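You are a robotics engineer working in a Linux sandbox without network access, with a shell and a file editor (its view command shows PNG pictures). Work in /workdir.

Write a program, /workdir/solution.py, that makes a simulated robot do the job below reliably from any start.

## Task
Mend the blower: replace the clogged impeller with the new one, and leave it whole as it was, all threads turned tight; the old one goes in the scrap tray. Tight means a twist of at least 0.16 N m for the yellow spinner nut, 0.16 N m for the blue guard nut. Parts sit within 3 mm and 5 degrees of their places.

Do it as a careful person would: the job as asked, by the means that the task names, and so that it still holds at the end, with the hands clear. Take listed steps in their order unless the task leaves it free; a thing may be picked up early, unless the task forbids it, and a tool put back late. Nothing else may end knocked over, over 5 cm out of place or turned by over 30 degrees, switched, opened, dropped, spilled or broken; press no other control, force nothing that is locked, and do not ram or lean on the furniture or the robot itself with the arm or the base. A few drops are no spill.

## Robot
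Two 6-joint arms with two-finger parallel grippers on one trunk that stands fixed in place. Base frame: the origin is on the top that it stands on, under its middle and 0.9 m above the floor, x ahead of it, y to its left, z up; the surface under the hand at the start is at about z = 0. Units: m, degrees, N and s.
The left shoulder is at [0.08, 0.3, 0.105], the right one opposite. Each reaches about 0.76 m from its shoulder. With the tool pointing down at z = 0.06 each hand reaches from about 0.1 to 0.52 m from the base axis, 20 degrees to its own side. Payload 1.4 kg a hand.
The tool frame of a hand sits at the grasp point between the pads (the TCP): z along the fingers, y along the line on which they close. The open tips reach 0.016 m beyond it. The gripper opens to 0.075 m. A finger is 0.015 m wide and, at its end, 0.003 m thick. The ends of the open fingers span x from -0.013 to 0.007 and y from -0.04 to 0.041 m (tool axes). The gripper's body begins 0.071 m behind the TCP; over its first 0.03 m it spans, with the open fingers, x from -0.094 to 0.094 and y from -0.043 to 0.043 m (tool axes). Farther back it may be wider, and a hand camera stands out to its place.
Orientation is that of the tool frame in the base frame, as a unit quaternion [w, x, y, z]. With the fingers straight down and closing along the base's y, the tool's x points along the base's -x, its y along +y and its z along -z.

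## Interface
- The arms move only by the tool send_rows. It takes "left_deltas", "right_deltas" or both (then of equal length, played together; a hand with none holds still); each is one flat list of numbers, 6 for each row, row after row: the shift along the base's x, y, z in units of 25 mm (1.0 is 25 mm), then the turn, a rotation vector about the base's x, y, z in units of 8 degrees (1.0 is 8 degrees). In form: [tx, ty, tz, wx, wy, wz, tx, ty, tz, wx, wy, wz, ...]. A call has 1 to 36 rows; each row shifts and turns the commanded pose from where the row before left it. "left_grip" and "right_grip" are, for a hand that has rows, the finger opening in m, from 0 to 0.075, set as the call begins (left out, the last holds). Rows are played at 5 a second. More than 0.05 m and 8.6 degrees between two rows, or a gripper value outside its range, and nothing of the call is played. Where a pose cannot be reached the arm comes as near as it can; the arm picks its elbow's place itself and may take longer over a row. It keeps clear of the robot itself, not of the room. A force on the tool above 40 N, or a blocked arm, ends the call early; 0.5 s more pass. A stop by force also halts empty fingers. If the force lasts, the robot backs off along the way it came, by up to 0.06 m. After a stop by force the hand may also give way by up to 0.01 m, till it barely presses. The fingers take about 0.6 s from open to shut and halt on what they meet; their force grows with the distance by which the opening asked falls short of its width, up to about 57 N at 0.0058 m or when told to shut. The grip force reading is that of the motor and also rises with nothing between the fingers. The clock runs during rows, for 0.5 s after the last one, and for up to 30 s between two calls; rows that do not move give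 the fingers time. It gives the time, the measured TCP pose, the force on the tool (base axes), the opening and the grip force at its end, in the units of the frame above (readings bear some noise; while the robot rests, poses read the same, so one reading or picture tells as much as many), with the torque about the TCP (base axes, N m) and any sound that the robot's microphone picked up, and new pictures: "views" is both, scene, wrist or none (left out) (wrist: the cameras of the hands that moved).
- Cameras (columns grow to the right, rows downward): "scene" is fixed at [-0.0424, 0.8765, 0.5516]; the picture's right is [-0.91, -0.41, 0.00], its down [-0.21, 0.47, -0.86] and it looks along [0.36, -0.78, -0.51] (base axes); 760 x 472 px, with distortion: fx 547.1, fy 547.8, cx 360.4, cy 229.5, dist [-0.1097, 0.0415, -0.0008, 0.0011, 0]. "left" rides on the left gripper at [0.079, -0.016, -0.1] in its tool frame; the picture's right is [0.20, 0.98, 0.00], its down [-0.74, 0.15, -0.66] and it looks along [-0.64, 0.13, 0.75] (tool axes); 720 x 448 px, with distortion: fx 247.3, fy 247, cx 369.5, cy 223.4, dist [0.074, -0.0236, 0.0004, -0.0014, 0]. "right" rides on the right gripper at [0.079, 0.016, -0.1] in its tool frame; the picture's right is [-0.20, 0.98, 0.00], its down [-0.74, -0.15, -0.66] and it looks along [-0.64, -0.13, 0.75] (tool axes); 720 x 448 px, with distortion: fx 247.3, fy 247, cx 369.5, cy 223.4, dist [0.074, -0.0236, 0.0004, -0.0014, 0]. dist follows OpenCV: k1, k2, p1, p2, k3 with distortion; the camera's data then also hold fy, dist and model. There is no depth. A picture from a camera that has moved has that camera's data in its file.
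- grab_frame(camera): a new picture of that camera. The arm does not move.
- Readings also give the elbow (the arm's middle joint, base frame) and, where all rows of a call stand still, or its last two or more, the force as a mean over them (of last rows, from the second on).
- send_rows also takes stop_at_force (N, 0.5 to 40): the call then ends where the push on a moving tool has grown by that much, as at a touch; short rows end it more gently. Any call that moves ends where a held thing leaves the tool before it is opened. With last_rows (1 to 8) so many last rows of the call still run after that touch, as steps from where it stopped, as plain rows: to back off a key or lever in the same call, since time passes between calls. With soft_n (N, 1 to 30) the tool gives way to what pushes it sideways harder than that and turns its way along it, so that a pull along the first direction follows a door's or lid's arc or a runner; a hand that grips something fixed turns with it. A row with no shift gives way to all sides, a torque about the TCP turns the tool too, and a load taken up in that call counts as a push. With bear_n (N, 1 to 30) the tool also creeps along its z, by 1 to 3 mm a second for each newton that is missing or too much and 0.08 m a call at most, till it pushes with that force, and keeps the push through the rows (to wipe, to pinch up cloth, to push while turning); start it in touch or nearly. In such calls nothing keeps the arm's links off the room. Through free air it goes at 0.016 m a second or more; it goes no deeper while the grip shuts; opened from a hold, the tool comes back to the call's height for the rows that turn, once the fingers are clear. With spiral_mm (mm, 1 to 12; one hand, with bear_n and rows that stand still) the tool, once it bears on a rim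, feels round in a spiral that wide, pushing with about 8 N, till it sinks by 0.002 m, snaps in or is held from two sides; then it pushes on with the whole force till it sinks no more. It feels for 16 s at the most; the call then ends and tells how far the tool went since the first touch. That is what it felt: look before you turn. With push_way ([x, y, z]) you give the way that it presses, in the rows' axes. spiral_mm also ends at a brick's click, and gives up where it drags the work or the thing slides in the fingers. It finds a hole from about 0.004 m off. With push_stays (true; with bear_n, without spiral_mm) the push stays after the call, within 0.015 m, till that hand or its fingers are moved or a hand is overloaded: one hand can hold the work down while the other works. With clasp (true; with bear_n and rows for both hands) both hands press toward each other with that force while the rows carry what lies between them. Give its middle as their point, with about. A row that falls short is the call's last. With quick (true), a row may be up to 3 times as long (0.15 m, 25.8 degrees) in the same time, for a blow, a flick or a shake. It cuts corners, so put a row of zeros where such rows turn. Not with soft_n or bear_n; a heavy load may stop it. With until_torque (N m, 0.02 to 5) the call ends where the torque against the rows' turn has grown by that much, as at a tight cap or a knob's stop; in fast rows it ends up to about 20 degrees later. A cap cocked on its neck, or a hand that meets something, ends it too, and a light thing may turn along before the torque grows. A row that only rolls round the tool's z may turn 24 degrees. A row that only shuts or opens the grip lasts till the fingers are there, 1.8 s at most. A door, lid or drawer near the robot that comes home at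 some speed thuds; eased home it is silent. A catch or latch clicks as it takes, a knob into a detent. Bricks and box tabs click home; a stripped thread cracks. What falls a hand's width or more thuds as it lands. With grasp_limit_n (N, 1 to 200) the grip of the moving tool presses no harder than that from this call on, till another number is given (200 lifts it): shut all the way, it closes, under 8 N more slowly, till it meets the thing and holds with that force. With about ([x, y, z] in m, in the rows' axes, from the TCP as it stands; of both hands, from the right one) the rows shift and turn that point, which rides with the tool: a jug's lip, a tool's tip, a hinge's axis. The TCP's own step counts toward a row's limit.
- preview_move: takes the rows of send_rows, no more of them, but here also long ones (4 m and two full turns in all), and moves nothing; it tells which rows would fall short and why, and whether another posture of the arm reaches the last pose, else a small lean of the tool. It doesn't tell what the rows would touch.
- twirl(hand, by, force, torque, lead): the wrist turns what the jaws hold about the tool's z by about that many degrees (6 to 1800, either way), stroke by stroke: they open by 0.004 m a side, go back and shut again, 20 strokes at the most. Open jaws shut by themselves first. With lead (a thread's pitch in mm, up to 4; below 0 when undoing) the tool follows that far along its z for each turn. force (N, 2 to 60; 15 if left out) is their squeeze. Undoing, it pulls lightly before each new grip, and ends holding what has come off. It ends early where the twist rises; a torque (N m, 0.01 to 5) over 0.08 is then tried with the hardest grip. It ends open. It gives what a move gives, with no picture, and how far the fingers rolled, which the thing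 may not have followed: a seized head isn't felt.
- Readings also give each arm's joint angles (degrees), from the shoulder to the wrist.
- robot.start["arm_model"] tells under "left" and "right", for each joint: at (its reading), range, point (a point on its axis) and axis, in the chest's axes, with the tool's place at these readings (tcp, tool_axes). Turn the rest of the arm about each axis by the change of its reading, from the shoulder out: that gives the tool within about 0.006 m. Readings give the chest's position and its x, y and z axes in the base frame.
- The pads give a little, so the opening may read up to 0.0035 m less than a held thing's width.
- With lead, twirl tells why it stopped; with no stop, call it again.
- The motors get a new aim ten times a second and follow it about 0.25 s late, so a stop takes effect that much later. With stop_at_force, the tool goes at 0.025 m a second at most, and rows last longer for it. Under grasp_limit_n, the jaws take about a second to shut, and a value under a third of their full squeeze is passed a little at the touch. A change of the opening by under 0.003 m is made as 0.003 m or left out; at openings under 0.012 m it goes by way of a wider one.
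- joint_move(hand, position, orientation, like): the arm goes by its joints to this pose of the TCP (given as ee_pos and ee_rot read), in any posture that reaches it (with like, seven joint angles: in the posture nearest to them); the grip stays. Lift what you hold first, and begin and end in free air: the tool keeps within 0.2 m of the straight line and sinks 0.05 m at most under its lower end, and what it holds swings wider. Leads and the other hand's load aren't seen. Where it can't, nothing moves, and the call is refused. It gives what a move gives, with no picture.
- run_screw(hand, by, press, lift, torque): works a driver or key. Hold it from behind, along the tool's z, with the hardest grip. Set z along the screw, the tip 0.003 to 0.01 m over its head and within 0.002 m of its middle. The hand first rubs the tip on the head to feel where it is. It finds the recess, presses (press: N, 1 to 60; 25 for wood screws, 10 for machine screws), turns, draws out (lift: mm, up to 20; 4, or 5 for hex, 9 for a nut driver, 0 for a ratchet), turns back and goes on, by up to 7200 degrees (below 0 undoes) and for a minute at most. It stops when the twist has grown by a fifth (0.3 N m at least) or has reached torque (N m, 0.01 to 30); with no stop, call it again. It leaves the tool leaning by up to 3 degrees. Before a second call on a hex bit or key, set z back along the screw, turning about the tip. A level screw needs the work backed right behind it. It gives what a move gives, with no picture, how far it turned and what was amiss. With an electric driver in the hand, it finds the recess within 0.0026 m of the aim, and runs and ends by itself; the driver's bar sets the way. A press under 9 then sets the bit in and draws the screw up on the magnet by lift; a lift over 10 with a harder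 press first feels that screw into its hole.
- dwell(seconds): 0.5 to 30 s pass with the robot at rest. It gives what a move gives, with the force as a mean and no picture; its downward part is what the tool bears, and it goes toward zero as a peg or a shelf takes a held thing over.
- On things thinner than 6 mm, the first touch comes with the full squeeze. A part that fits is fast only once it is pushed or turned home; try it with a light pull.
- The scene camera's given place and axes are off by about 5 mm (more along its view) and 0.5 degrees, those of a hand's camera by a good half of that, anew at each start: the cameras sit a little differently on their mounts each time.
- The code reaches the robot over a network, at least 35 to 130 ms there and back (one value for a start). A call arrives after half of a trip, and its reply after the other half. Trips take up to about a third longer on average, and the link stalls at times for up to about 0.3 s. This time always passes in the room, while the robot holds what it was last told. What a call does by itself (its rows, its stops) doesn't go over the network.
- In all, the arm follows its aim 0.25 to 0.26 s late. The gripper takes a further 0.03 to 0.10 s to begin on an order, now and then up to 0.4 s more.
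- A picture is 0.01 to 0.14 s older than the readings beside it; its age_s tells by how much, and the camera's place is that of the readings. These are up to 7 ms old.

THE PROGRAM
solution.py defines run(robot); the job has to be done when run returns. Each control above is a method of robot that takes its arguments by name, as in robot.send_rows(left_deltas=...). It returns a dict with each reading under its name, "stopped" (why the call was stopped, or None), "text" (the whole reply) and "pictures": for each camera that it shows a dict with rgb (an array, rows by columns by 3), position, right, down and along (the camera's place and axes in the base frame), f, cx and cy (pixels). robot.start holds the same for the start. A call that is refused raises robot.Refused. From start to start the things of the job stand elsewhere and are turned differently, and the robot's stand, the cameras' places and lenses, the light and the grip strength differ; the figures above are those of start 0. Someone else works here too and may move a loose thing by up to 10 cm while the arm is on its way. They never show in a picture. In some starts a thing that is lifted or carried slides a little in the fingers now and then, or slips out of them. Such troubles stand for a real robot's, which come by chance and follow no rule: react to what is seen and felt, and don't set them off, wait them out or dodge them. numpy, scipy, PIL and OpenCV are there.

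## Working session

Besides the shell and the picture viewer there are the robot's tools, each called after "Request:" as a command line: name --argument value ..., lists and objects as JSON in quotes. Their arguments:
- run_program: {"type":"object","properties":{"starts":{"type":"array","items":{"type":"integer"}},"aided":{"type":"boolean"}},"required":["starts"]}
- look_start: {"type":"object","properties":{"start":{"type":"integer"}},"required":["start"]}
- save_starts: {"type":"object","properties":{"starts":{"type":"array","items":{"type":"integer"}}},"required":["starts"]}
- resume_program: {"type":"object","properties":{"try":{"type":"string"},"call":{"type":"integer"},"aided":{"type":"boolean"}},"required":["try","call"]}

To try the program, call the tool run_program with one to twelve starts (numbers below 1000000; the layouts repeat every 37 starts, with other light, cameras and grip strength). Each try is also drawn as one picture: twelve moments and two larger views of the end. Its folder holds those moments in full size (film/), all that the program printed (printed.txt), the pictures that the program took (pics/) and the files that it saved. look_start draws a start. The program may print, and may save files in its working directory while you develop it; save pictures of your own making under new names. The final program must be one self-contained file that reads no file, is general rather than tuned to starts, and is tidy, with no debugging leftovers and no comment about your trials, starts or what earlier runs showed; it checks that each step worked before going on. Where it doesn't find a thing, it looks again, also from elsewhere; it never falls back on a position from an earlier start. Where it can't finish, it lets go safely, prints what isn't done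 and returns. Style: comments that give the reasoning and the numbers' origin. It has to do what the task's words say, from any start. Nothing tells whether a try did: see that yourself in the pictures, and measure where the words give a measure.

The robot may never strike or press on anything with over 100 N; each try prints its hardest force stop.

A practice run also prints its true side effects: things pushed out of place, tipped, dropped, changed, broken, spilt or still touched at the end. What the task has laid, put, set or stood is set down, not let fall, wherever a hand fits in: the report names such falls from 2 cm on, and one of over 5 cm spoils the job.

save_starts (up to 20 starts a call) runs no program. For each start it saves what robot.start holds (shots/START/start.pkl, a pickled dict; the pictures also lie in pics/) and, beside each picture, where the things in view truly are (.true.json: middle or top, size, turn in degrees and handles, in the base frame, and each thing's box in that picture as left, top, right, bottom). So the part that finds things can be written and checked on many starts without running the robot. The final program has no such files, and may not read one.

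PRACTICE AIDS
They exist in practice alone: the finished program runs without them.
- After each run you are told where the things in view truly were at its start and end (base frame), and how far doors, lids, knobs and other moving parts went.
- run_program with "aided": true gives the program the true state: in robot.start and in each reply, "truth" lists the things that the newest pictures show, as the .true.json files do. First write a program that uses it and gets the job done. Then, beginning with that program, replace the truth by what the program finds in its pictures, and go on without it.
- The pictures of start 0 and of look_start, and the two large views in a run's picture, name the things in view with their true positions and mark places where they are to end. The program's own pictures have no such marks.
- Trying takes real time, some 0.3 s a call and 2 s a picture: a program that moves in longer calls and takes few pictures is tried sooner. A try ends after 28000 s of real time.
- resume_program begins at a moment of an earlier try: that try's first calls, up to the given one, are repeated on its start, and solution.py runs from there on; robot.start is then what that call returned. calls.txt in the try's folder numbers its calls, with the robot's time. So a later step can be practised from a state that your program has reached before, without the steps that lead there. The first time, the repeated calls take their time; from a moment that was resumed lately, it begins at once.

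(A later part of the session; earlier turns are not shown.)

```bash
cd /workdir/dev; cat n.sh f.sh; cat p4_job.py | sed -n 1,420p
```

```text
#!/bin/bash
# n.sh run from to [width]  : compact notes between call numbers
awk -v a=$2 -v b=$3 '/^#/{n=substr($1,2)+0; if(n>=a&&n<=b) print}' /workdir/runs/$1/notes.txt | grep -v -E "${X:-watch blower|obs ok}" | sed -E 's/ t=[0-9]+//; s/ miss / m/; s/  +/ /g' | cut -c1-${4:-150}
#!/bin/bash
# f.sh run from to [keep-regex]
X='watch|obs ok|settle|stroke' ./n.sh $1 $2 $3 230 | grep -E "${4:-astray|held|pick<|put_down<|DROP|SETBACK|=====}" | grep -v let_go | sed -E 's/ m\[[^]]*\]//; s/to seat \[[^]]*\]//; s/share//; s/chi 0//; s/F \[.*Mz [-0-9.]*//; s/est-truth/e/' | cut -c1-${W:-135}


# ---------------------------------------------------------------- the job

class Thing:
    def __init__(self, name, model, footprint, colour=None, symmetry=0):
        self.name, self.model, self.colour = name, model, colour
        self.footprint = np.array(footprint)    # discs (x, y, radius) that it covers
        self.symmetry = symmetry                # the least turn that leaves it looking the same; 0 if round
        self.place = None
        self.fitted = False                     # it is on the blower
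        self.astray = False                     # it fell, and may lie anywhere and any way up


class Part(Thing):
    """A thing with a seat on the blower. It is gripped on its axis, `height` above its underside."""

    def __init__(self, seat, entry, height, width, *thing, **looks):
        super().__init__(*thing, **looks)
        self.seat, self.height, self.width = seat, height, width
        self.tried = []             # grips that have failed since it fell
        self.axis = np.zeros(3)     # the way that a nut pointed when it was last tipped over by hand
        self.phantoms = []          # places at which it seemed to lie, but did not on a closer look
        self.entry = entry          # height of its underside where it meets the stud or shaft
        self.rise = 0.              # how far a nut stands above its seat, or would if it fell on its thread

    def lose(self):
        self.astray, self.fitted, self.place, self.axis = True, False, None, np.zeros(3)


def hand_points():
    """The hand's underside in the grip's frame: body, camera, wrist, and the fingers' slanted backs."""
    x, y = np.meshgrid(np.linspace(-.094, .1, 20), np.linspace(-.045, .045, 10))
    camera = [np.linspace((.1, -.03, z), (.1, .03, z), 5) for z in (-.1, -.125)]
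    wrist = [circle(.045, z, 20) for z in np.arange(-.1, -.24, -.02)]
    backs = [np.linspace((-.03, side, -.02), (-.06, side, -.052), 5) for side in (-.024, .024)]
    return np.vstack([np.c_[x.ravel(), y.ravel(), np.full(x.size, -.079)], *camera, *wrist, *backs])


HAND = hand_points()
TRUNK = np.vstack([circle(.05, .06, 30), circle(.043, .11, 30), circle(.025, .3, 16) - [.02, 0, 0]])      # base, block and pole
OPEN = .042         # leaves 8 mm beside a nut, knob or hub, and still fits into the impeller
NO_LIMIT = 200      # the grasp limit that lifts any earlier one
TRAY_FLOOR = .004
REACH = .55         # from an arm's foot, at the counter's height
THREAD = .006       # a nut comes off after six turns
TWIST = .4          # N m as read: the 0.16 asked for, twice over, and 0.05 for the wrist's friction
ROLL = 38           # the most that the hand can lean with its fingers on the counter
# Later tries at a stud go round it, in case the pictures mislead: first along the camera's view, where they are least sure.
OFFSETS = [(0, 0), (0, 0), (.0013, 0), (-.0013, 0), (0, .001), (0, -.001)]


def grasp(part, lean):
    """The grip in the part's frame."""
    return downward((0, 0, part.height), 0, lean)


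def groove_grip(way):
    """The grip, in an impeller's frame, on a nut that lies `way` from its axis between the hub and the blades.

    With a lean of 4 degrees the fingers' fronts and slanted backs both pass the rim by 2 mm or more.
    """
    return level(0, 0, np.degrees(np.arctan2(way[1], way[0]))) @ downward((.025, 0, .018), 180, -4)


def pointing(nut):
    """The heading of the axis of a nut that lies on its side."""
    return np.degrees(np.arctan2(nut[1, 2], nut[0, 2]))


def levelled(place, z):
    return level(*place[:2, 3], heading(place), z)


class Job:
    def __init__(self, robot):
        self.arms = [Arm(robot, 'left'), Arm(robot, 'right')]
        self.failures = Setback, robot.Refused
        self.survey = Survey(self.arms)
        self.bare = np.zeros(GRID.shape[:2], bool)
        # Places that come last for setting things down: behind the arms, where the hand meets the robot's
        # body or the counter ends, and later also any that has been tried before.
        self.shunned = 3. * (GRID[..., 0] < np.where(np.abs(GRID[..., 1]) < .3, .07, -.02))
        self.blower = Thing('blower', HOUSING, [(0, 0, .115), (.05, .06, .06)], symmetry=360)
        self.tray = Thing('scrap tray', TRAY, [(0, 0, .1)])
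        nut, wheel = (.0135, .024), (.030, .024)
        self.blue = [Part(level(x, 0, 0, .1205), STUD_TOP, *nut, 'blue nut', NUT, [(0, 0, .013)], 'blue') for x in (-STUD, STUD)]
        self.yellow = Part(level(0, 0, 0, FLOOR + HUB), SHAFT_TOP, *nut, 'yellow nut', NUT, [(0, 0, .013)], 'yellow')
        self.guard = Part(level(0, 0, 0, RIM), STUD_TOP, .017, .026, 'guard', GUARD,
                          [(0, 0, .087), (-STUD, 0, .014), (STUD, 0, .014)], symmetry=180)
        self.old = Part(level(0, 0, 0, FLOOR), SHAFT_TOP, *wheel, 'clogged impeller', IMPELLER, [(0, 0, .052)], 'brown')
        self.new = Part(level(0, 0, 0, FLOOR), SHAFT_TOP, *wheel, 'new impeller', IMPELLER, [(0, 0, .052)])
        self.parts = [*self.blue, self.guard, self.yellow, self.old, self.new]
        for part in self.parts:
            part.fitted = part is not self.new
        self.guard_spot = None      # kept free for the guard, which needs most room
        self.guard_yaw = None       # the way round that it came off
        self.anchor = None          # where the blower stood when the work on a nut began

    # ------------------------------------------------------------ seeing

    def seat(self, part):
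        return self.survey.where(Survey.BLOWER) @ lifted(part.seat, part.rise)

    def place(self, thing):
        return self.seat(thing) if thing.fitted else thing.place

    def model(self, thing):
        if thing is not self.blower:
            return thing.model
        closed = self.guard.fitted
        shown = [p for p in self.parts if p.fitted and (p.seat[2, 3] >= RIM) == closed]
        model = np.vstack([OUTLET if closed else HOUSING] + [placed(p.model, lifted(p.seat, p.rise)) for p in shown])
        return model[model[:, 2] > FLOOR + HUB + .001]      # a nut hides the hub

    def guesses(self, thing, z):
        """Rough places for a thing that stands at the height z."""
        pic, eye = self.arm.look(), self.arm.camera()
        if thing.model is NUT:
            found = nut_matches(pic, eye, thing.colour, z + .01)
        else:
            found = shape_matches(pic, eye, self.model(thing), z, np.arange(0, thing.symmetry + 1, 30))
        return [level(x, y, yaw, z) for x, y, yaw in found]

    def spot(self, thing):
        """Where in the present picture the thing stands, if it is there at all, and how well it shows."""
        arm, survey, model = self.arm, self.survey, self.model(thing)
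        pic, eye = arm.look(), arm.camera()
        if thing is self.tray:
            *place, score = tray_match(pic, eye)
            return (level(*place), score) if score > .2 else (None, 0)
        best = None, 0
        for guess in self.guesses(thing, 0.):
            survey.expect(Survey.LOOSE, guess, .01, 8 * bool(thing.symmetry), .003)
            *_, T, S = survey.predict(arm, Survey.LOOSE)
            T, _, share, met = fit_view(pic, model, T, S, 30 if thing.symmetry else 8)
            for _ in range(2 * bool(thing.symmetry)):       # the rings have given its middle; now try every turn
                T, _, share, met = fit_view(pic, model, best_turn(pic, model, T, thing.symmetry), spread(.005, 2), 26 * (share < .5))
            if share > .6 and met > max(best[1], len(model) / 8) and self.is_it(thing, eye @ inv(T)):
                best = eye @ inv(T), met
                if share > .75:
                    break
        return best

    def likeness(self, nut, z):
        """Tries poses of a nut that lies at the height z; if that is inside an impeller, hub and rim hide a part of it."""
        pic, eye = self.arm.look(), self.arm.camera()
        for place in self.place(self.old), self.place(self.new):
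            if place is not None and z < place[2, 3] + HUB - .005:
                for body in band(.0428, .0518, .0518) + [drum(.012, HUB)]:
                    pic.hide(apply(place, body), eye, 1)
        return nut_likeness(pic, eye, nut.colour)

    def spot_astray(self, part):
        """The pose of a part that fell, a nut any way up, and how well it shows."""
        pic, eye, fits = self.arm.look(), self.arm.camera(), []
        # Counter, top, housing's floor and hub, each with the span of its distances from the shaft.
        floors = [(0., .07, np.inf), (RIM + .004, 0, .125), (FLOOR, 0, .085), (FLOOR + HUB, 0, part.footprint[0, 2] / 2)]
        for z, near, far in floors[:2] if self.guard.fitted else floors:
            guesses = [guess for guess in self.guesses(part, z) if near <= norm(gap(guess, self.blower.place)[:2]) < far
                       and min(norm(guess[:2, 3] - arm.foot) for arm in self.arms) < REACH
                       and all(norm(gap(guess, phantom)[:3]) > .03 for phantom in part.phantoms)]
            if part.model is NUT and guesses:
                likeness = self.likeness(part, z)
                lies = [lie for guess in guesses for lie in nut_lies(guess, eye)]
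                for lie in sorted(lies, key=likeness)[-6:]:
                    place, (score, shown) = climb(likeness, lie)
                    if score > .35:     # a true fit gives 0.5 to 0.9; few things lie aslant, and a collar may be hidden
                        likely = place[:3, 2] @ part.axis - abs(np.sin(np.radians(2 * tilt(place))))
                        fits.append((place, score + .08 * likely, shown))
            for guess in guesses if part.model is not NUT else []:
                place = fit_pose(pic, part.model, guess, eye, [.006, .006, .015], [10, 10, 5], 30)[0]
                if part.symmetry:
                    place = eye @ inv(best_turn(pic, part.model, inv(place) @ eye, part.symmetry))
                place, share, met = fit_pose(pic, part.model, place, eye, .002, 3)
                if share > .5 and met * share > len(part.model) / 14:
                    fits.append((place, met * share, 1))
        place, score, shown = max((fit for fit in fits if self.is_it(part, fit[0])), key=lambda fit: fit[1], default=(None, 0, 0))
        return place, score * shown ** 2

    def follow(self, part):
        """Corrects the place of a fallen part as the hand closes in; False if it is no longer there.

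        A leaning hand sees a nut at a flat angle, which tells little of its distance or of how it lies.
        So the nut is only shifted across the line of sight, and only if it is in plain view.
        """
        if part.model is not NUT:
            return self.watch(part)
        likeness = self.likeness(part, apply(part.place, NUT[:, :3])[:, 2].min())
        sight = part.place[:3, 3] - self.arm.camera()[:3, 3]
        place, (score, _) = climb(likeness, part.place, sight, (2, 2, 2, 1, 1, .5, .5, .25))
        hidden = likeness(part.place)[1] < .6
        part.place = place if score > .4 and not hidden else part.place
        return score > .1 or hidden

    def is_it(self, thing, place):
        """Tells a part from its twin: impellers by their colour, blue nuts by where the other one is."""
        if thing.model is IMPELLER:
            pic = self.arm.look()
            u = pic.project(apply(place, circle(.047, .052, 40)), self.arm.camera())
            u = u[pic.shows(u)].astype(int)
            return len(u) > 0 and (np.median(tint(pic, 'brown')[u[:, 1], u[:, 0]]) > .5) == (thing.colour == 'brown')
        twins = [self.place(p) for p in self.blue if p is not thing and thing in self.blue]
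        middle = apply(place, (0, 0, .01))
        return all(twin is None or aside(apply(twin, (0, 0, .01)), middle, self.arm.camera()) > .02 for twin in twins)

    def watch(self, thing):
        """Updates a thing's place from the present picture; False if it isn't in it."""
        arm, survey, thing = self.arm, self.survey, self.blower if thing.fitted else thing
        slot = Survey.BLOWER if thing is self.blower else Survey.LOOSE
        # Away from the blower the arm's sag falsifies heights by some millimetres. A large part shows by how
        # much; a nut is too small for that and keeps the height that was felt when it was set down.
        height = 0. if thing is self.blower else .0005 if thing.model is NUT else .003
        if thing is self.tray or thing.astray:
            place, _ = self.spot_astray(thing) if thing.astray else self.spot(thing)
            thing.place = thing.place if place is None else place
            return place is not None
        if thing.place is not None:
            if thing is self.blower:
                survey.loosen(slot, .001, .4)       # it stands loose and shifts under the work
            else:
                survey.expect(slot, thing.place, .005, 3, height)
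            if survey.observe(arm, self.model(thing), slot, 20) is not None:
                thing.place = survey.where(slot)
                return True
        place, _ = self.spot(thing)
        if place is None:
            return False
        if thing is self.blower and thing.place is not None:        # one view may not tell its ends apart
            place = turned(place, heading(thing.place) + wrap(heading(place) - heading(thing.place), 180))
        survey.expect(slot, levelled(place, 0. if thing.place is None else thing.place[2, 3]), .03, 4, height)
        if survey.observe(arm, self.model(thing), slot, start=inv(place) @ arm.camera()) is None:
            if thing is self.blower and thing.place is not None:
                survey.expect(slot, thing.place, .003, 1)
            return False
        thing.place = survey.where(slot)
        return True

    def review(self):
        """Places the blower anew in a clear view. It is so light that a nut which comes tight may turn it."""
        arm, survey, model = self.arm, self.survey, self.model(self.blower)
        arm.travel(arm.facing(arm.over(self.blower.place)), still=1, look=True)
        survey.loosen(Survey.BLOWER, .003, 5)
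        *_, T, S = survey.predict(arm, Survey.BLOWER)
        best = max((fit_view(arm.look(), model, level(0, 0, a) @ T, S, 30) for a in range(-12, 13, 4)), key=lambda fit: fit[3])
        if survey.observe(arm, model, Survey.BLOWER, start=best[0]) is None:
            self.search(self.blower)
        self.blower.place = survey.where(Survey.BLOWER)

    def lookouts(self, arm):
        """Poses that between them show all that the arm can reach: bearing and turn, both counted outward."""
        out = np.sign(arm.foot[1])
        for bearing, turn in (-20, -70), (10, 80), (65, 80), (70, -80), (-55, -35), (-20, 70), (-55, -90), (115, -80):
            p = apply(level(*arm.foot, out * bearing), (.28, 0, TRAVEL))
            yield arm.facing(p, out * turn)

    def rest(self, arm):
        arm.travel(arm.facing(apply(level(*arm.foot, 75 * np.sign(arm.foot[1])), (.26, 0, TRAVEL))))

    def use(self, arm):
        if arm is not self.arm:
            self.rest(self.arm)
            self.arm = arm

    def search(self, thing):
        """Looks for a thing: round the hand, round the blower, then from all round, with the other arm as well."""
        first = self.arm
        near = [first.pose()] + [self.blower.place] * (self.blower.place is not None)
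        views = [(first, first.facing(first.over(T), turn)) for T in near for turn in (0, 80, -80)]
        views += [(arm, T) for arm in sorted(self.arms, key=lambda a: a is not first) for T in self.lookouts(arm)]
        for arm, T in views:
            self.use(arm)
            arm.travel(T, grip=None if arm.load else OPEN, still=1, look=True)
            if self.watch(thing):
                return self.use(first)
        self.use(first)
        raise Setback(f'the {thing.name} is nowhere to be seen')

    def see_held(self):
        """Measures how the part lies in the fingers; it may have slid since the last look."""
        arm = self.arm
        pic, model, eye = arm.look(past_load=False), arm.load.model, inv(GRIP) @ arm.lens()
        # The pads fix it across their faces. Along them it is known as well as the aim was, unless its
        # weight has made it slide down or pivot.
        held, share, met = fit_pose(pic, model, arm.gripped, eye, [.002, .0006, .002], [.8, 1.5, 1])
        for search in (10, 30) if share < .62 else ():
            slid, *fit = fit_pose(pic, model, arm.gripped, eye, [.002, .0006, .005], [.8, 6, 1], search)
            if fit[0] > .62 and fit[1] > 1.25 * met:
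                arm.gripped, held, (share, met) = slid, slid, fit
        if share > .55:
            arm.held = held

    def is_seated(self, part, place):
        """Whether a part that is seen at `place` is on its shaft or studs."""
        seat = self.seat(part)
        off, askew = gap(place, seat)[:3], abs(wrap(heading(place) - heading(seat), 180)) * bool(part.symmetry)
        if part.model is NUT:       # its distance from the camera is only roughly known
            return tilt(place) < 8 and abs(off[2]) < .012 and aside(seat[:3, 3], place[:3, 3], self.arm.camera()) < .005
        if part is self.guard and ears_show(self.arm.look(), inv(seat) @ self.arm.camera()) < -12:
            return False
        return max(tilt(place), askew) < 8 and norm(off[:2]) < .004 and abs(off[2]) < .005

    def is_scrapped(self, part):
        """Whether it is the old impeller and stands in the tray, which has 0.025 m to spare on each side of it."""
        if part is not self.old or part.place is None:
            return False
        return np.abs((inv(self.tray.place) @ part.place)[:2, 3]).max() < .035 and part.place[2, 3] < .015

    # ------------------------------------------------------------ planning

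    def things(self, but=None):
        return [t for t in [self.blower, self.tray, *self.parts] if t is not but and self.place(t) is not None]

    def room(self, P, but):
        """How near the points P come to any known thing or to the robot, all taken as solid down to the counter."""
        tops = [apply(self.place(t), top_points(t.model)) for t in self.things(but)]
        tops = np.vstack(tops + [TRUNK] + [circle(.05, .2, 30) + [*arm.foot, 0] for arm in self.arms])
        return np.hypot(cdist(P[:, :2], tops[:, :2]), (P[:, 2:] - tops[:, 2]).clip(0)).min()

    def can(self, T, headroom=.02, clearance=.012):
        """Whether the hand can be at T, and above it, without touching anything."""
        arm, P = self.arm, apply(T, HAND)
        return (arm.solve(T, 4.) is not None and arm.solve(lifted(T, headroom)) is not None
                and P[:, 2].min() > .011 and self.room(P, arm.load) > clearance)

    def yaws(self, place, hold, headroom=.02, clearance=.012):
        """The yaws, handiest first, at which the hand can hold a part at `place`; `hold` is the grip in its frame."""
        ahead = self.arm.chain.bearing(place[:3, 3]) - heading(hold)
        for turn in 0, 20, -20, 40, -40, 60, -60, 80, -80, 100, -100:
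            if self.can(turned(place, ahead + turn) @ hold, headroom, clearance):
                yield ahead + turn

    def leans(self, part, *places):
        """The leans at which the part can be held at each of the places, which come with the headroom needed."""
        for lean in range(5, 41, 5):
            if all(next(self.yaws(place, grasp(part, lean), headroom), None) is not None for place, headroom in places):
                yield lean

    def sweep(self, nut, hold):
        """The yaws between which the hand can swing round a nut, up to the end of its thread."""
        place = self.survey.where(Survey.BLOWER) @ lifted(nut.seat, .01)
        ahead, ends = self.arm.chain.bearing(place[:3, 3]) - heading(hold), []
        for way in -6, 6:
            yaw, q = ahead, self.arm.solve(turned(place, ahead) @ hold, 4.)
            while q is not None and abs(yaw - ahead) < 130:
                q = self.arm.solve(turned(place, yaw + way) @ hold, 4., q)
                yaw += way * (q is not None)
            ends.append(yaw)
        return ends

    def nut_lean(self, nut):
        """The least lean that gives long strokes; far from the shoulder an upright hand has none."""
        return max(range(0, 26, 5), key=lambda lean: min(np.ptp(self.sweep(nut, grasp(nut, lean - 3))), 190) - .5 * lean)

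    def free_spots(self, part, *holds):
        """Places on the bare counter at which a part can be held in each of these ways, the handiest first."""
        free = self.bare.astype(np.uint8)
        taken = [(t.footprint, self.place(t)) for t in self.things(part)]
        taken.append(([(0, 0, .06)] + [(*arm.foot, .06) for arm in self.arms], np.eye(4)))
        if self.guard_spot is not None and self.guard.fitted and part is not self.guard:
            taken.append((self.guard.footprint, self.guard_spot))
        for discs, place in taken:
            for x, y, r in discs:
                cv2.circle(free, cell(apply(place, (x, y, 0))), int(r / CELL) + 2, 0, -1)
        room = cv2.distanceTransform(free, cv2.DIST_L2, 5) * CELL
        spare = room - part.footprint[0, 2] - (.025 if part.model is NUT else 0)        # room for the fingers
        reach = np.linalg.norm(GRID - self.arm.foot, axis=2)
        cost = np.linalg.norm(GRID - self.blower.place[:2, 3], axis=2) + 2 * np.abs(reach - .3) - 20 * spare.clip(None, .015)
        cost = np.where((spare > -.004) & (reach > .2) & (reach < .45), cost + .3 * self.shunned, np.inf)[::3, ::3]
        spots = GRID[::3, ::3].reshape(-1, 2)[np.argsort(cost, axis=None)[:min(300, np.isfinite(cost).sum())]]
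        for clearance in .03, .015:     # more than a grip needs, as the next one may be at another lean
            for spot in (level(*p) for p in spots):
                for place in (turned(spot, yaw) for yaw in self.yaws(spot, holds[0], .02, clearance)):
                    if (all(room[cell(apply(place, (x, y, 0)))[::-1]] > r - .004 for x, y, r in part.footprint[1:])
                            and all(self.can(place @ hold) for hold in holds[1:])):
                        yield place
                        break

    # ------------------------------------------------------------ handling

    def approach(self, part, choose):
        """Brings the open fingers round a part, by sight. choose(place) gives the pose to grip it in."""
        arm = self.arm
        for _ in range(5):
            if self.place(part) is None:
                self.search(part)
            for height in .06, .022:        # the last look is late, as the part may be moved meanwhile
                before = self.place(part)
                arm.travel(arm.eased(lifted(choose(before), height)), grip=OPEN, still=1, look=True)
                if not self.watch(part):
                    self.search(part)
                    break
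                now = self.place(part)
                if norm(gap(now, before)[:3]) > .012:
                    break
            else:
                T = choose(now)
                if norm(gap(T, arm.pose())[3:]) > 15:
                    arm.travel(arm.eased(lifted(T, .04)))
                if not arm.line(T, step=.012):
                    raise Setback(f'the fingers met something on the way to the {part.name}')
                arm.settle()
                return
        raise Setback(f'the {part.name} could not be approached')

    def holding(self, part):
        """Notes that the shut fingers have the part."""
        arm, place = self.arm, self.place(part)
        held = inv(arm.pose()) @ (place if part.symmetry or part.astray else turned(place, heading(arm.pose())))
        if abs(arm.width - (.015 if abs(held[1, 2]) > .7 else part.width)) > .005:      # 0.015: a nut by its faces
            part.lose()
            arm.send([], grip=OPEN, still=1)
            raise Setback(f'the fingers missed the {part.name}')
        held[1, 3] -= apply(held, (0, 0, .008))[1]      # the fingers centre it
        arm.load, arm.span, arm.gripped, arm.held = part, arm.width, held, held

    def grip_for(self, part, lean, suits=lambda T: True):
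        """A function that gives, for the place of an upright part, the handiest grip at this lean."""
        def choose(place):
```

```bash
cd /workdir/dev; sed -n 421,800p p4_job.py
```

```text
            for yaw in self.yaws(place, grasp(part, lean)) if lean is not None else []:
                if suits(turned(place, yaw) @ grasp(part, lean)):
                    return turned(place, yaw) @ grasp(part, lean)
            part.astray = not part.fitted       # so it will be moved to a better place first
            raise Setback(f'there is no way to grip the {part.name}')

        return choose

    def pick(self, part):
        self.arm.send([], grip=0., still=1)
        self.holding(part)
        self.lift(part)

    def take(self, part, *how):
        """Picks an upright part up, unless the hand has it already."""
        if self.arm.load is not part:
            self.approach(part, self.grip_for(part, *how))
            self.pick(part)

    def lift(self, part):
        """Draws the gripped part straight up until it is clear of the studs or the shaft."""
        arm = self.arm
        T, up = arm.pose(arm.aim), .025
        if self.place(part)[2, 3] > FLOOR / 2:
            for z in np.arange(.01, part.entry - part.seat[2, 3] + .01, .01):
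                arm.line(arm.eased(lifted(T, z), 0.), step=.006, still=1)
                if arm.force[2] < -10:      # the blower weighs about 13 N and would come along
                    arm.line(T)
                    self.let_go()
                    raise Setback(f'the {part.name} does not come off')
            up = max(STUD_TOP + .008 - self.place(part)[2, 3], .02)
        part.fitted, part.place = False, None
        arm.line(arm.eased(lifted(T, up)), step=.015, still=1, look=True)
        self.see_held()

    def lower(self, bottom, step=.0015):
        """Lowers the held part, plumb, until it meets something or its origin is at `bottom`; True if it met."""
        arm = self.arm
        T, drift = arm.pose(arm.aim), np.zeros(6)
        while (arm.pose() @ arm.held)[2, 3] > bottom:
            T, before = lifted(T, -step), arm.pose()[2, 3]
            if not arm.line(nudge(T, drift), still=1):
                return True
            # Joint friction alone reads as up to some 5 N, but then the hand still follows.
            stalled = before - arm.pose()[2, 3] < .6 * step
            if arm.force[2] > (6.5 if stalled else 10) or arm.pose()[2, 3] - T[2, 3] > .008:
                return True
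            drift = np.clip(drift + .4 * gap(T, arm.pose()) * [1, 1, 0, 1, 1, 1], *np.outer([-1, 1], [.002] * 3 + [1.] * 3))
        return False

    def let_go(self):
        """Takes the pressure off, opens and rises out of the way."""
        arm = self.arm
        arm.load = None
        arm.catch_up()
        T = arm.pose(arm.aim)
        T[2, 3] = arm.pose()[2, 3]
        arm.line(T)
        arm.send([], grip=OPEN, still=1)
        arm.line(arm.eased(lifted(T, .02), 0.), step=.015)
        arm.line(arm.eased(lifted(T, .06)), still=1, look=True)

    def put_down(self, part, place, floor=0.):
        """Sets the held part down at `place`, on a surface at the height `floor`."""
        arm = self.arm
        arm.line(arm.eased(lifted(place, .01) @ inv(arm.held)), step=.015, stop_at_force=15)
        met = self.lower(place[2, 3] - .015, .002)
        reached = arm.pose() @ arm.held
        # Far from where the arm's errors were learnt, heights are off by up to 0.016 m.
        if not met or apply(reached, np.vstack(solids(part.model)))[:, 2].min() > floor + .018:
            self.bare[np.linalg.norm(GRID - place[:2, 3], axis=2) < .02] = False
            raise Setback(f'the {part.name} did not come to rest where it should')
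        part.place = reached if part.astray else levelled(reached, reached[2, 3] + .0005)      # the joints give a little
        self.let_go()

    def free_spot(self, part, *holds):
        """Brings the held part over a free place and makes sure that nothing has been put there."""
        arm = self.arm
        for tries_left in 2, 1, 0:
            place = next(self.free_spots(part, *holds), None)
            if place is None:
                break
            distance = np.linalg.norm(GRID - place[:2, 3], axis=2)
            self.shunned += distance < .05
            arm.travel(arm.raised(place @ holds[0]), still=1, look=True)
            bare, seen = bare_counter(arm.look(), arm.camera())
            under = distance < part.footprint[0, 2] + .01
            if (under & seen & ~bare).sum() < .4 * under.sum() or not tries_left:
                return place
            self.bare &= ~(under & seen & ~bare)
        raise Setback(f'there is no room on the counter for the {part.name}')

    def park(self, part, *holds):
        arm = self.arm
        place = self.free_spot(part, inv(arm.held), *holds)
        arm.travel(arm.eased(lifted(place, .04) @ inv(arm.held)), still=1, look=True)
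        self.see_held()
        part.astray, part.axis = False, np.zeros(3)
        self.put_down(part, place)
        self.watch(part)

    def line_up(self, part, yaw, offset):
        """Brings the held part to just above its stud or shaft, by sight."""
        arm = self.arm

        def goal(height):
            seat = self.survey.where(Survey.BLOWER) @ part.seat
            shift = apply(level(0, 0, yaw(seat) + heading(inv(arm.held))), (*offset, 0))
            return level(*seat[:2, 3] + shift[:2], yaw(seat), part.entry + height)

        for height in .025, .006, .004, .004:
            T = goal(height) @ inv(arm.held)
            arm.travel(arm.eased(T) if height > .01 else T)
            arm.settle(.002 if height > .01 else .001, 2)
            seen = self.watch(self.blower)
            self.see_held()
            miss = gap(arm.pose() @ arm.held, goal(height))
            if not seen:
                self.search(self.blower)
            if not seen or norm(miss[:2]) > .015:
                raise Setback('the blower is not where it was')
            if height < .01 and norm(miss[:2]) + np.radians(abs(miss[5])) * STUD * bool(part.symmetry) < .0012:
                break
        arm.line(goal(.0025) @ inv(arm.held))

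    def slide_on(self, part, yaw):
        """Lowers the held guard or impeller over its studs or shaft."""
        arm, seat = self.arm, part.seat[2, 3]
        for offset in OFFSETS:
            self.line_up(part, yaw, offset)
            met = self.lower(part.entry - .005) or self.lower(seat + .007, .005) or self.lower(seat - .008)
            self.see_held()
            if met and (arm.pose() @ arm.held)[2, 3] < seat + .003:
                part.fitted = True
                self.let_go()
                self.watch(self.blower)
                place, share, _ = fit_pose(arm.look(), part.model, self.seat(part), arm.camera(), .002, 2)
                if share > .5 and self.is_seated(part, place):
                    return
                part.lose()
                raise Setback(f'the {part.name} is not seen on its seat')
            arm.line(lifted(arm.pose(), part.entry + .004 - (arm.pose() @ arm.held)[2, 3]), step=.006)
        self.park(part)     # to grip it anew
        raise Setback(f'the {part.name} does not go on')

    # ------------------------------------------------------------ parts that fell

    def any_grip(self, part):
        """A pose and an opening with which to grip a part however it lies, and however near to other things."""
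        arm, place, grips = self.arm, part.place, []
        ahead, upright = arm.chain.bearing(place[:3, 3]), tilt(place) < 45
        on_side = 45 <= tilt(place) <= 135
        middle = apply(place, (0, 0, .01))
        middle[2] = apply(place, NUT[:, :3])[:, 2].min() + .0125        # leaning fingertips reach 0.011 m below the grip
        for yaw in np.arange(0, 360, 15) + (pointing(place) if on_side else ahead):
            for lean in np.linspace(-ROLL, ROLL, 9):
                T = turned(place, yaw) @ grasp(part, lean) if upright else downward(middle, yaw, lean)
                # Best are fingers along its axis, as they have the least way to turn it upright, then a handy
                # yaw and a steep view. A nut on its side can be turned up only if it is gripped across its wheel.
                cost = tilt(inv(place) @ T @ FLIP) + .1 * abs(wrap(yaw - ahead)) + (.1 * lean if not upright else abs(lean - 5))
                askew = abs(wrap(yaw - pointing(place), 180)) * on_side
                cost += 2 * askew if askew < 20 else 150 - askew
                grips.append((cost + 60 * sum(norm(gap(T, tried)[3:]) < 25 for tried in part.tried), T))
        grips.sort(key=lambda grip: grip[0])
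        for opening, clearance, shifts in (OPEN, .003, [0]), (.034, .002, [0, -.004, .004]):
            tips = apply(inv(GRIP), finger_model(arm.side, opening)[:, :3])
            for T in (T @ level(shift, 0) for _, T in grips for shift in shifts):
                if self.room(apply(T, tips), part) > clearance and self.can(T, .02, 4 * clearance):
                    return T, opening
        raise Setback(f'there is no way to grip the {part.name}')

    def creep(self, T, part):
        """Lowers the open fingers toward a part that may lie next to anything, stopping at a touch.

        A stop makes the hand give way, so this is not for the last 6 mm, where the tips may well meet the floor.
        """
        self.arm.line(self.arm.eased(T, 0.), step=.006, stop_at_force=12, still=1)
        if self.arm.pose()[2, 3] > T[2, 3] + .006:
            raise Setback(f'the fingers met something on the way to the {part.name}')

    def pick_up(self, part):
        """Grips a part that fell, unless it has gone."""
        arm = self.arm
        T, opening = self.any_grip(part)
        part.tried.append(T)
        arm.travel(arm.eased(lifted(T, .06)), grip=opening, still=1, look=True)
        for height, lower in (.06, .022), (.022, .006):
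            before = part.place
            if not self.follow(part) or norm(gap(part.place, before)[:3]) > .02:
                part.place = None
                return
            T = frame(gap(part.place, before)[:3]) @ T
            arm.line(arm.eased(lifted(T, height), 0.))
            arm.settle(tries=1)
            self.creep(lifted(T, lower), part)
        arm.line(arm.eased(T, 0.), step=.004)
        arm.send([], grip=0., still=1)
        if 45 <= tilt(part.place) <= 135:       # the pads have turned it square to themselves, by its faces if they are close
            askew = wrap(pointing(part.place) - heading(arm.pose()) + 90 * (arm.width < .02), 180)
            part.place = nudge(part.place @ level(0, 0, 0, .01), [0, 0, 0, 0, 0, -askew]) @ level(0, 0, 0, -.01)
        self.holding(part)
        part.tried = []
        self.lift(part)

    def holder(self, part):
        """The impeller into which a nut has fallen, if any."""
        for wheel in (self.old, self.new) if part.model is NUT else ():
            if self.place(wheel) is not None:
                off = gap(part.place, self.place(wheel))
                if norm(off[:2]) < .045 and off[2] < HUB - .005:
                    return wheel
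        return None

    def bring_out(self, nut, wheel):
        """Sets an impeller on the counter, turned so that the hand can get at the nut that fell into it."""
        arm, lean = self.arm, next(self.leans(wheel, (self.place(wheel), .05)), None)
        self.approach(wheel, self.grip_for(wheel, lean, lambda T: abs(apply(inv(T), nut.place[:3, 3])[1]) < .018))
        inside, nut.place = inv(turned(self.place(wheel), heading(arm.pose()))) @ nut.place, None
        self.pick(wheel)
        self.park(wheel, groove_grip(inside[:2, 3]))

    def way_to(self, nut, wheel):
        """Which way from an impeller's axis a nut lies in it. Hub and rim hide much, so three views are summed up."""
        arm, ring, votes = self.arm, circle(.027, .014, 72)[1:], np.zeros(72)
        for T in self.close_views(wheel.place):
            arm.travel(T, grip=OPEN, still=1, look=True)
            if self.watch(wheel):
                pic = arm.look()
                u = pic.project(ring + wheel.place[:3, 3], arm.camera())
                x, y = u[pic.shows(u)].astype(int).T
                votes[pic.shows(u)] += tint(pic, nut.colour)[y, x]
        if votes.sum() < 3:         # one clear view gives about 10
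            raise Setback(f'the {nut.name} is not seen in the {wheel.name}')
        near = cdist(ring, ring) < .018
        return (votes * near[(near @ votes).argmax()]) @ ring

    def fish_out(self, nut, wheel):
        """Moves a nut from inside an impeller to the open counter, where it can be seen how it lies."""
        arm, hold = self.arm, groove_grip(gap(nut.place, self.place(wheel)))

        def grip(back=0.):      # along the leaning fingers the tips enter well clear of the rim
            return frame(wheel.place[:3, 3]) @ hold @ frame((0, 0, -back))

        if wheel.fitted or not self.can(grip(), .02, .005):
            self.bring_out(nut, wheel)
        nut.place = None
        hold = groove_grip(self.way_to(nut, wheel))
        for back in .08, .055, .055:
            arm.travel(arm.eased(grip(back), 0.), grip=.034)
            arm.settle(tries=2)
            self.watch(wheel)
        self.creep(grip(.006), nut)
        arm.line(grip(), step=.004)
        # The pads flank the hub too, which is a little narrower than the nut: squeeze hard only above it.
        arm.send([], grip=0., still=8, grasp_limit_n=4)
        arm.line(grip(.015), step=.006)
        arm.line(arm.eased(lifted(grip(.015), .04), 0.), step=.01)
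        arm.send([], grip=0., still=2, grasp_limit_n=NO_LIMIT)
        nut.place = arm.pose() @ inv(hold) @ level(*1.1 * hold[:2, 3], 0, .003)
        self.holding(nut)
        self.park(nut)
        nut.astray = True

    def roll(self, nut):
        """Sets a held nut down as nearly upright as the hand can lean: from its head on its side, from there on its foot."""
        arm = self.arm

        def tipped(lean):
            return downward((0, 0, 0), 0, lean) @ arm.held

        for inward in 32, 24, 12:       # the wrist allows less lean inward than outward
            lean = min(range(-inward, ROLL + 1, 2), key=lambda lean: tilt(tipped(lean)) + .3 * abs(lean))
            height = max(-apply(tipped(lean), NUT[:, :3])[:, 2].min(), .0125)
            hold, next_hold = downward((0, 0, height), 0, lean), downward((0, 0, .0125), 0, -min(lean, inward))
            if next(self.free_spots(nut, hold, next_hold), None) is not None:
                break
        self.put_down(nut, self.free_spot(nut, hold, next_hold) @ hold @ arm.held)
        nut.axis = nut.place[:3, 2]

    def close_views(self, place):
        """Poses that show a place from near by and from three sides."""
        arm = self.arm
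        for turn in 0, 80, -80:
            for height in .08, .12, TRAVEL:
                T = arm.facing(np.r_[arm.over(place)[:2], min(place[2, 3] + height, TRAVEL + .02)], turn)
                x, y, z = apply(inv(T @ inv(GRIP) @ arm.lens()), place[:3, 3])
                if abs(x) < z and -.7 * z < y < .1 * z and self.can(T, 0.):       # lower in the picture come the fingers
                    break
            yield T

    def inspect(self, part):
        """Takes a close look at a fallen part, and more from other sides unless it is seen clearly."""
        place, best = part.place, (None, 0)
        for T in self.close_views(place):
            self.arm.travel(T, grip=OPEN, still=1, look=True)
            if place[2, 3] > FLOOR / 2:
                self.watch(self.blower)
            best = max(best, self.spot_astray(part), key=lambda fit: fit[1])
            if best[1] > .6:
                break
        part.place = best[0]
        if part.place is None:
            part.phantoms.append(place)

    def retrieve(self, part):
        """Finds a part that fell and puts it upright on a free place, unless it fell where it belongs."""
        arm, part.phantoms = self.arm, []
        if arm.load not in (None, part):
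            self.park(arm.load)
        for _ in range(8):
            if arm.load is not part:
                if part.place is None:
                    self.search(part)
                self.inspect(part)
                if part.place is None:
                    continue
                if self.is_seated(part, part.place):
                    part.astray, part.fitted = False, True
                    if part.model is NUT:       # there is no telling how well it is on its thread
                        self.take_off(part)
                    return
                if self.is_scrapped(part):
                    part.astray, part.place = False, levelled(part.place, TRAY_FLOOR)
                    return
                if self.holder(part):
                    self.fish_out(part, self.holder(part))
                else:
                    self.pick_up(part)
            if arm.load is part:
                if part.model is not NUT or tilt(arm.held @ FLIP) < ROLL - 5:
                    return self.park(part)
                self.roll(part)
        raise Setback(f'the {part.name} cannot be put upright')

    # ------------------------------------------------------------ nuts

    def yaw(self, T, hold):
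        """The yaw of a hand pose on the scale of sweep()."""
        ahead = self.arm.chain.bearing(T[:3, 3]) - heading(hold)
        return ahead + wrap(heading(T @ inv(hold)) - ahead)

    def axle(self, nut):
        """What the hand swings round. Each grip drags the blower a little: aim 0.5 mm back toward where it stood."""
        place = self.seat(nut)
        back = (self.anchor @ nut.seat)[:2, 3] - place[:2, 3]
        return frame((*back * min(.25, .0005 / (norm(back) + 1e-9)), 0)) @ place

    def stroke(self, nut, hold, end, shut=True, rate=22., **options):
        """Swings the hand round the nut's axis to the yaw `end`; a shut hand follows the thread's pitch."""
        arm, place, climb = self.arm, self.axle(nut), shut * PITCH / 360
        arm.bias = np.zeros(6)      # the friction that it made up for now pulls the other way
        arm.catch_up()
        start, angles = self.yaw(arm.pose(arm.aim), hold), [arm.aim]
        for yaw in np.linspace(start, end, int(np.ceil(abs(end - start) / rate)) + 1)[1:]:
            angles.append(arm.solve(lifted(turned(place, yaw), climb * (yaw - start)) @ hold, -8., angles[-1]))
            if angles[-1] is None:
                raise Setback(f'the hand cannot swing round the {nut.name}')
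        done = arm.send(angles[1:], grip=0. if shut else OPEN, quick=bool(rate > 7), **options)
        nut.rise += climb * (self.yaw(arm.pose(), hold) - start)
        return done

    def regrip(self, nut, hold, end):
        """Opens, swings back and centres on the nut again."""
        arm = self.arm
        arm.load = None
        self.stroke(nut, hold, end, shut=False, wait=2, look=True)
        # Rows add up with a small creep; in free air the hand shows where the command has really got to.
        arm.sent = frame(.3 * gap(arm.tcp, arm.sent)[:3]) @ arm.sent
        self.watch(self.blower)
        T = turned(self.axle(nut), end) @ hold
        miss = norm(gap(T, arm.pose())[:3])
        if miss > .01:
            raise Setback('the blower has been moved')
        if miss > .0014:
            arm.aim = arm.solve(T, -8., arm.aim)
            arm.settle(.0014, 2)

    def is_free(self, nut):
        """Tries a light pull. A nut that is still on its thread takes the blower along, which shows in the pictures."""
        arm, model = self.arm, self.model(self.blower)
```

```bash
cd /workdir/dev; sed -n 801,1090p p4_job.py
```

```text
        model = model[np.hypot(*(model[:, :2] - nut.seat[:2, 3]).T) > .0135]
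        eye = inv(GRIP) @ arm.lens()

        def seen(grip):     # the grip in the blower's frame
            T0, J = jacobian(lambda x: nudge(grip, x) @ eye, np.zeros(6), [1e-5] * 3 + [.01] * 3)
            return fit_view(arm.look(), model, T0, J @ spread([.001, .001, .003], [1., 1., .5]) @ J.T + spread(.0001, .03))[0] @ inv(eye)

        arm.look()
        T, low = arm.pose(arm.aim), seen(inv(self.survey.where(Survey.BLOWER)) @ arm.pose())
        T[2, 3] = arm.pose()[2, 3]
        for pull in .002, .004, .006, .008:
            arm.line(lifted(T, pull), still=1, look=True)
            risen = seen(lifted(low, pull / 3))[2, 3] - low[2, 3]
            if risen > .0025:
                return True
            if risen < .001 and arm.force[2] < -6:
                break
        arm.line(T)
        return False

    def unscrew(self, nut):
        """Turns a nut off and lifts it. It is tried before each release near the end, as a free nut would fall."""
        arm = self.arm
        hold = grasp(nut, self.nut_lean(nut))
        first, last = self.sweep(nut, hold)
        self.approach(nut, lambda place: turned(place, first) @ hold)
        self.anchor = self.blower.place
        end = last if nut.rise < THREAD else first      # a nut that only lies on its thread is tried at once
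        while nut.rise < 2 * THREAD:
            self.stroke(nut, hold, end, wait=2, look=bool(nut.rise > THREAD - .001))
            self.holding(nut)
            if nut.rise > THREAD - .0004 and self.is_free(nut):
                # Up, and back to the middle of the swing, where the arm has most room to rise.
                T = arm.eased(lifted(turned(self.seat(nut), (first + last) / 2), .016) @ hold)
                nut.fitted, nut.place, nut.rise = False, None, THREAD
                arm.line(T, still=1, look=True)
                return self.see_held()
            self.regrip(nut, hold, first)
            end = last
        raise Setback(f'the {nut.name} does not come off')

    def start_thread(self, nut):
        """Presses the held nut lightly on its thread, turns it as far as the wrist goes and tries whether it holds."""
        arm = self.arm
        for offset in OFFSETS:
            first, last = self.sweep(nut, inv(arm.held))
            self.line_up(nut, lambda seat: last, offset)
            self.anchor = self.blower.place
            if not self.lower(nut.entry - .008):
                raise Setback(f'the {nut.name} missed its thread')
            self.watch(self.blower)
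            self.see_held()
            # Pictures place the nut poorly along the line of sight. The height at which it touched, which
            # should be 2 mm below the tip, tells where on that line it is.
            place = arm.pose() @ arm.held
            sight = place[:3, 3] - arm.camera()[:3, 3]
            shift = sight / sight[2] * np.clip(nut.entry - .002 - place[2, 3], -.004, .004)
            arm.held = arm.gripped = inv(arm.pose()) @ frame(shift) @ place
            nut.rise = (arm.pose(arm.aim) @ arm.held)[2, 3] - nut.seat[2, 3] + .001
            hold = inv(arm.held)
            self.stroke(nut, hold, last - 42, rate=7.)
            self.stroke(nut, hold, first, rate=15., look=True)
            nut.rise = THREAD - PITCH * (last - first) / 360
            if not self.is_free(nut):
                nut.fitted = True
                return
            nut.rise = THREAD
        self.park(nut)      # to see how it lies and grip it anew
        nut.astray = True
        raise Setback(f'the {nut.name} does not take its thread')

    def tighten(self, nut, hold, first):
        """Turns on in small steps; True once the twist has reached TWIST. It grows by about 0.01 N m a degree."""
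        arm, twists = self.arm, [0.]
        for yaw in np.arange(self.yaw(arm.pose(), hold) - 4, first, -4):
            self.stroke(nut, hold, yaw, rate=7., still=1)
            twists.append(arm.moment[2])
            if np.mean(twists[-2:]) > TWIST or np.sum(np.greater(twists, .7 * TWIST)) > 8:     # or the blower turns along
                return True
            if len(twists) > 6 and max(twists) < .15:       # it was only friction that stopped the stroke
                break
        return False

    # ------------------------------------------------------------ the steps; each can be begun again after a setback

    def get_bearings(self):
        """Finds the blower and learns the nearer arm's errors on it."""
        survey = self.survey
        for arm in self.arms:       # straight up first: the hands start as low as the blower's top
            arm.line(arm.raised(arm.pose()), still=1, look=True)
            survey.observe_fingers(arm)
        for arm in self.arms:
            self.use(arm)
            arm.travel(next(self.lookouts(arm)), still=1, look=True)
            survey.observe_fingers(arm)
            if self.watch(self.blower):
                break
        else:
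            self.search(self.blower)
        arm = min(self.arms, key=lambda a: norm(a.foot - self.blower.place[:2, 3]))
        self.use(arm)
        self.rest(self.arms[arm is self.arms[0]])
        # Seen from all round, the guard shows up each joint's offset, and the outlet which end is which.
        ends = np.zeros(2)
        for turn, shift in (-80, 0), (0, .04), (0, -.02), (80, 0):
            p = apply(turned(self.blower.place, arm.chain.bearing(self.blower.place[:3, 3])), (shift, 0, .185))
            arm.travel(arm.facing(p, turn * np.sign(arm.foot[1])), still=1, look=True)
            survey.observe_fingers(arm)
            if survey.observe(arm, self.model(self.blower), Survey.BLOWER, 30) is None and not self.watch(self.blower):
                self.search(self.blower)
            self.blower.place = survey.where(Survey.BLOWER)
            ends += [support(arm.look(), OUTLET, inv(self.blower.place @ level(0, 0, a)) @ arm.camera()) for a in (0, 180)]
        survey.x[Survey.BLOWER[2]] += 180 * ends.argmax()
        self.blower.place = survey.where(Survey.BLOWER)

    def look_round(self):
        """Finds the new impeller, the tray and room for the parts before anything is taken apart."""
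        arm, shown = self.arm, {self.new: 0, self.tray: 0}
        for n, T in enumerate(list(self.lookouts(arm))[1:]):
            arm.travel(T, still=1, look=True)
            self.bare |= bare_counter(arm.look(), arm.camera())[0]
            for thing in shown:
                place, score = self.spot(thing)
                if score > shown[thing]:
                    thing.place, shown[thing] = levelled(place, 0.), score
            if n >= 2:
                self.guard_spot = next(self.free_spots(self.guard, grasp(self.guard, 10)), None)
                if self.guard_spot is not None and shown[self.new] and shown[self.tray] > .4:
                    break
        for thing in shown:
            if thing.place is None:
                self.search(thing)

    def take_off(self, nut):
        if nut.fitted:
            self.unscrew(nut)
        if self.arm.load is nut:
            self.park(nut)

    def take_guard(self):
        arm, guard = self.arm, self.guard
        if guard.fitted:
            self.guard_yaw = heading(self.seat(guard))
            self.take(guard, next(self.leans(guard, (self.seat(guard), .025)), None))
        if arm.load is guard:
            self.park(guard)

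    def scrap_old(self):
        arm, old = self.arm, self.old
        if arm.load is not old and self.is_scrapped(old):
            return
        if arm.load is not old:
            # If the tray is too far for a level impeller, the steepest lean comes nearest to that.
            leans = list(self.leans(old, (self.place(old), .05))) or [None]
            level_there = [lean for lean in self.leans(old, (self.tray.place, 0.)) if lean >= 15 and lean in leans]
            self.take(old, level_there[0] if level_there else leans[-1])
        for within in .012, .012, .025, .025:       # the impeller may hide too much of it for two looks to agree closely
            before = self.tray.place
            yaw = next(self.yaws(before, inv(arm.held), 0), arm.chain.bearing(before[:3, 3]))
            arm.travel(arm.eased(lifted(turned(before, yaw), .06) @ inv(arm.held)), still=1, look=True)
            self.see_held()
            if not self.watch(self.tray):
                self.search(self.tray)
            elif norm(gap(self.tray.place, before)[:2]) < within:
                break
        else:
            raise Setback('the scrap tray cannot be made out')
        self.put_down(old, lifted(turned(self.tray.place, yaw), TRAY_FLOOR), TRAY_FLOOR)
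        if not (self.watch(old) and self.is_scrapped(old)):
            old.astray = True       # a closer look will tell
            self.retrieve(old)
            if not self.is_scrapped(old):
                raise Setback('the clogged impeller did not stay in the tray')

    def fit_new(self):
        arm, new = self.arm, self.new
        if not new.fitted:
            if arm.load is not new:
                self.take(new, next(self.leans(new, (new.place, .02), (self.seat(new), .05)), None))
            yaw = next(self.yaws(self.seat(new), inv(arm.held), .05), None)
            if yaw is None:
                self.park(new)
                raise Setback('the new impeller has to be gripped anew')
            self.slide_on(new, lambda seat: yaw)

    def fit_spinner(self):
        self.fit_new()      # once more, if it had to come out for the nut
        self.screw_on(self.yellow)

    def fit_guard(self):
        arm, guard = self.arm, self.guard

        def yaw(seat):      # it goes back the way round that it came off
            return self.guard_yaw + wrap(heading(seat) - self.guard_yaw, 180)

        if not guard.fitted:
            if arm.load is not guard:
                self.review()       # the guard in the hand will hide the posts
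                seat = turned(self.seat(guard), yaw(self.seat(guard)))
                self.take(guard, next(self.leans(guard, (seat, .025), (guard.place, .02)), None),
                          lambda T: self.can(seat @ inv(guard.place) @ T))
            self.slide_on(guard, yaw)

    def screw_on(self, nut):
        arm, lean = self.arm, self.nut_lean(nut)
        hold = grasp(nut, lean)
        if nut.fitted:
            self.approach(nut, lambda place: turned(place, self.sweep(nut, hold)[0]) @ hold)
            self.anchor = self.blower.place
        else:
            self.take(nut, lean)
            self.start_thread(nut)
        first, last = self.sweep(nut, hold)
        while nut.rise > -THREAD / 2:
            self.regrip(nut, hold, last)
            # A torque stop comes a quarter of a second late, so the last turns are slow.
            free = self.stroke(nut, hold, first, rate=7. if nut.rise < .0015 else 22., wait=2, until_torque=.1)
            self.holding(nut)
            if not free and self.tighten(nut, hold, first):
                break
        self.let_go()
        if not -THREAD / 2 < nut.rise < .002:       # it never came tight, or jammed on the way
            nut.lose()
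            nut.rise = nut.rise if nut.rise > 0 else THREAD
            raise Setback(f'the {nut.name} did not run down its thread')
        nut.rise = 0.

    def steps(self):
        one, other = self.blue
        return [('find the blower', self.get_bearings),
                ('find the new impeller and the scrap tray', self.look_round),
                ('take off the first guard nut', lambda: self.take_off(one)),
                ('take off the second guard nut', lambda: self.take_off(other)),
                ('take off the guard', self.take_guard),
                ('take off the spinner nut', lambda: self.take_off(self.yellow)),
                ('put the clogged impeller in the scrap tray', self.scrap_old),
                ('fit the new impeller', self.fit_new),
                ('screw the spinner nut on tight', self.fit_spinner),
                ('fit the guard', self.fit_guard),
                ('screw the first guard nut on tight', lambda: self.screw_on(one)),
                ('screw the second guard nut on tight', lambda: self.screw_on(other)),
                ('take the hands clear', lambda: self.rest(self.arm))]

    def back_off(self):
        """After a setback: lets go of what is on the blower, keeps hold of anything else, and rises."""
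        arm = self.arm
        if arm.load is None or arm.load.fitted:
            arm.load = None
            arm.send([], grip=OPEN, still=1, grasp_limit_n=NO_LIMIT)
        arm.line(arm.raised(arm.pose()), step=.02, still=1)
        if arm.miss()[0] > .006:        # short rows that the robot cannot follow are dropped without a word
            arm.sent, arm.aim = arm.tcp, arm.q - arm.bias

    def attempt(self, step):
        """Does a step, going at it again after each setback; False if it can't be done."""
        for setbacks in range(7):
            try:
                if setbacks:
                    self.back_off()
                for part in sorted(self.parts, key=lambda part: part.model is NUT):     # a nut may lie in a larger part
                    if part.astray:
                        self.retrieve(part)
                step()
                return True
            except self.failures as why:
                print('Setback:', why)
        return False

    def give_up(self):
        """Sets down what the hand still has, on a free place or else right where it is, and takes the hand clear."""
        arm = self.arm
        for act in (self.back_off, lambda: arm.load and self.park(arm.load), lambda: arm.load and self.lower(-.01, .004),
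                    lambda: arm.load and self.let_go(), lambda: self.rest(arm)):
            try:
                act()
            except self.failures as why:
                print('Setback:', why)


def run(robot):
    job = Job(robot)
    steps = job.steps()
    while steps and job.attempt(steps[0][1]):
        print('Done:', steps.pop(0)[0])
    if steps:
        job.give_up()
        print('Not done:', '; '.join(what for what, _ in steps))
```

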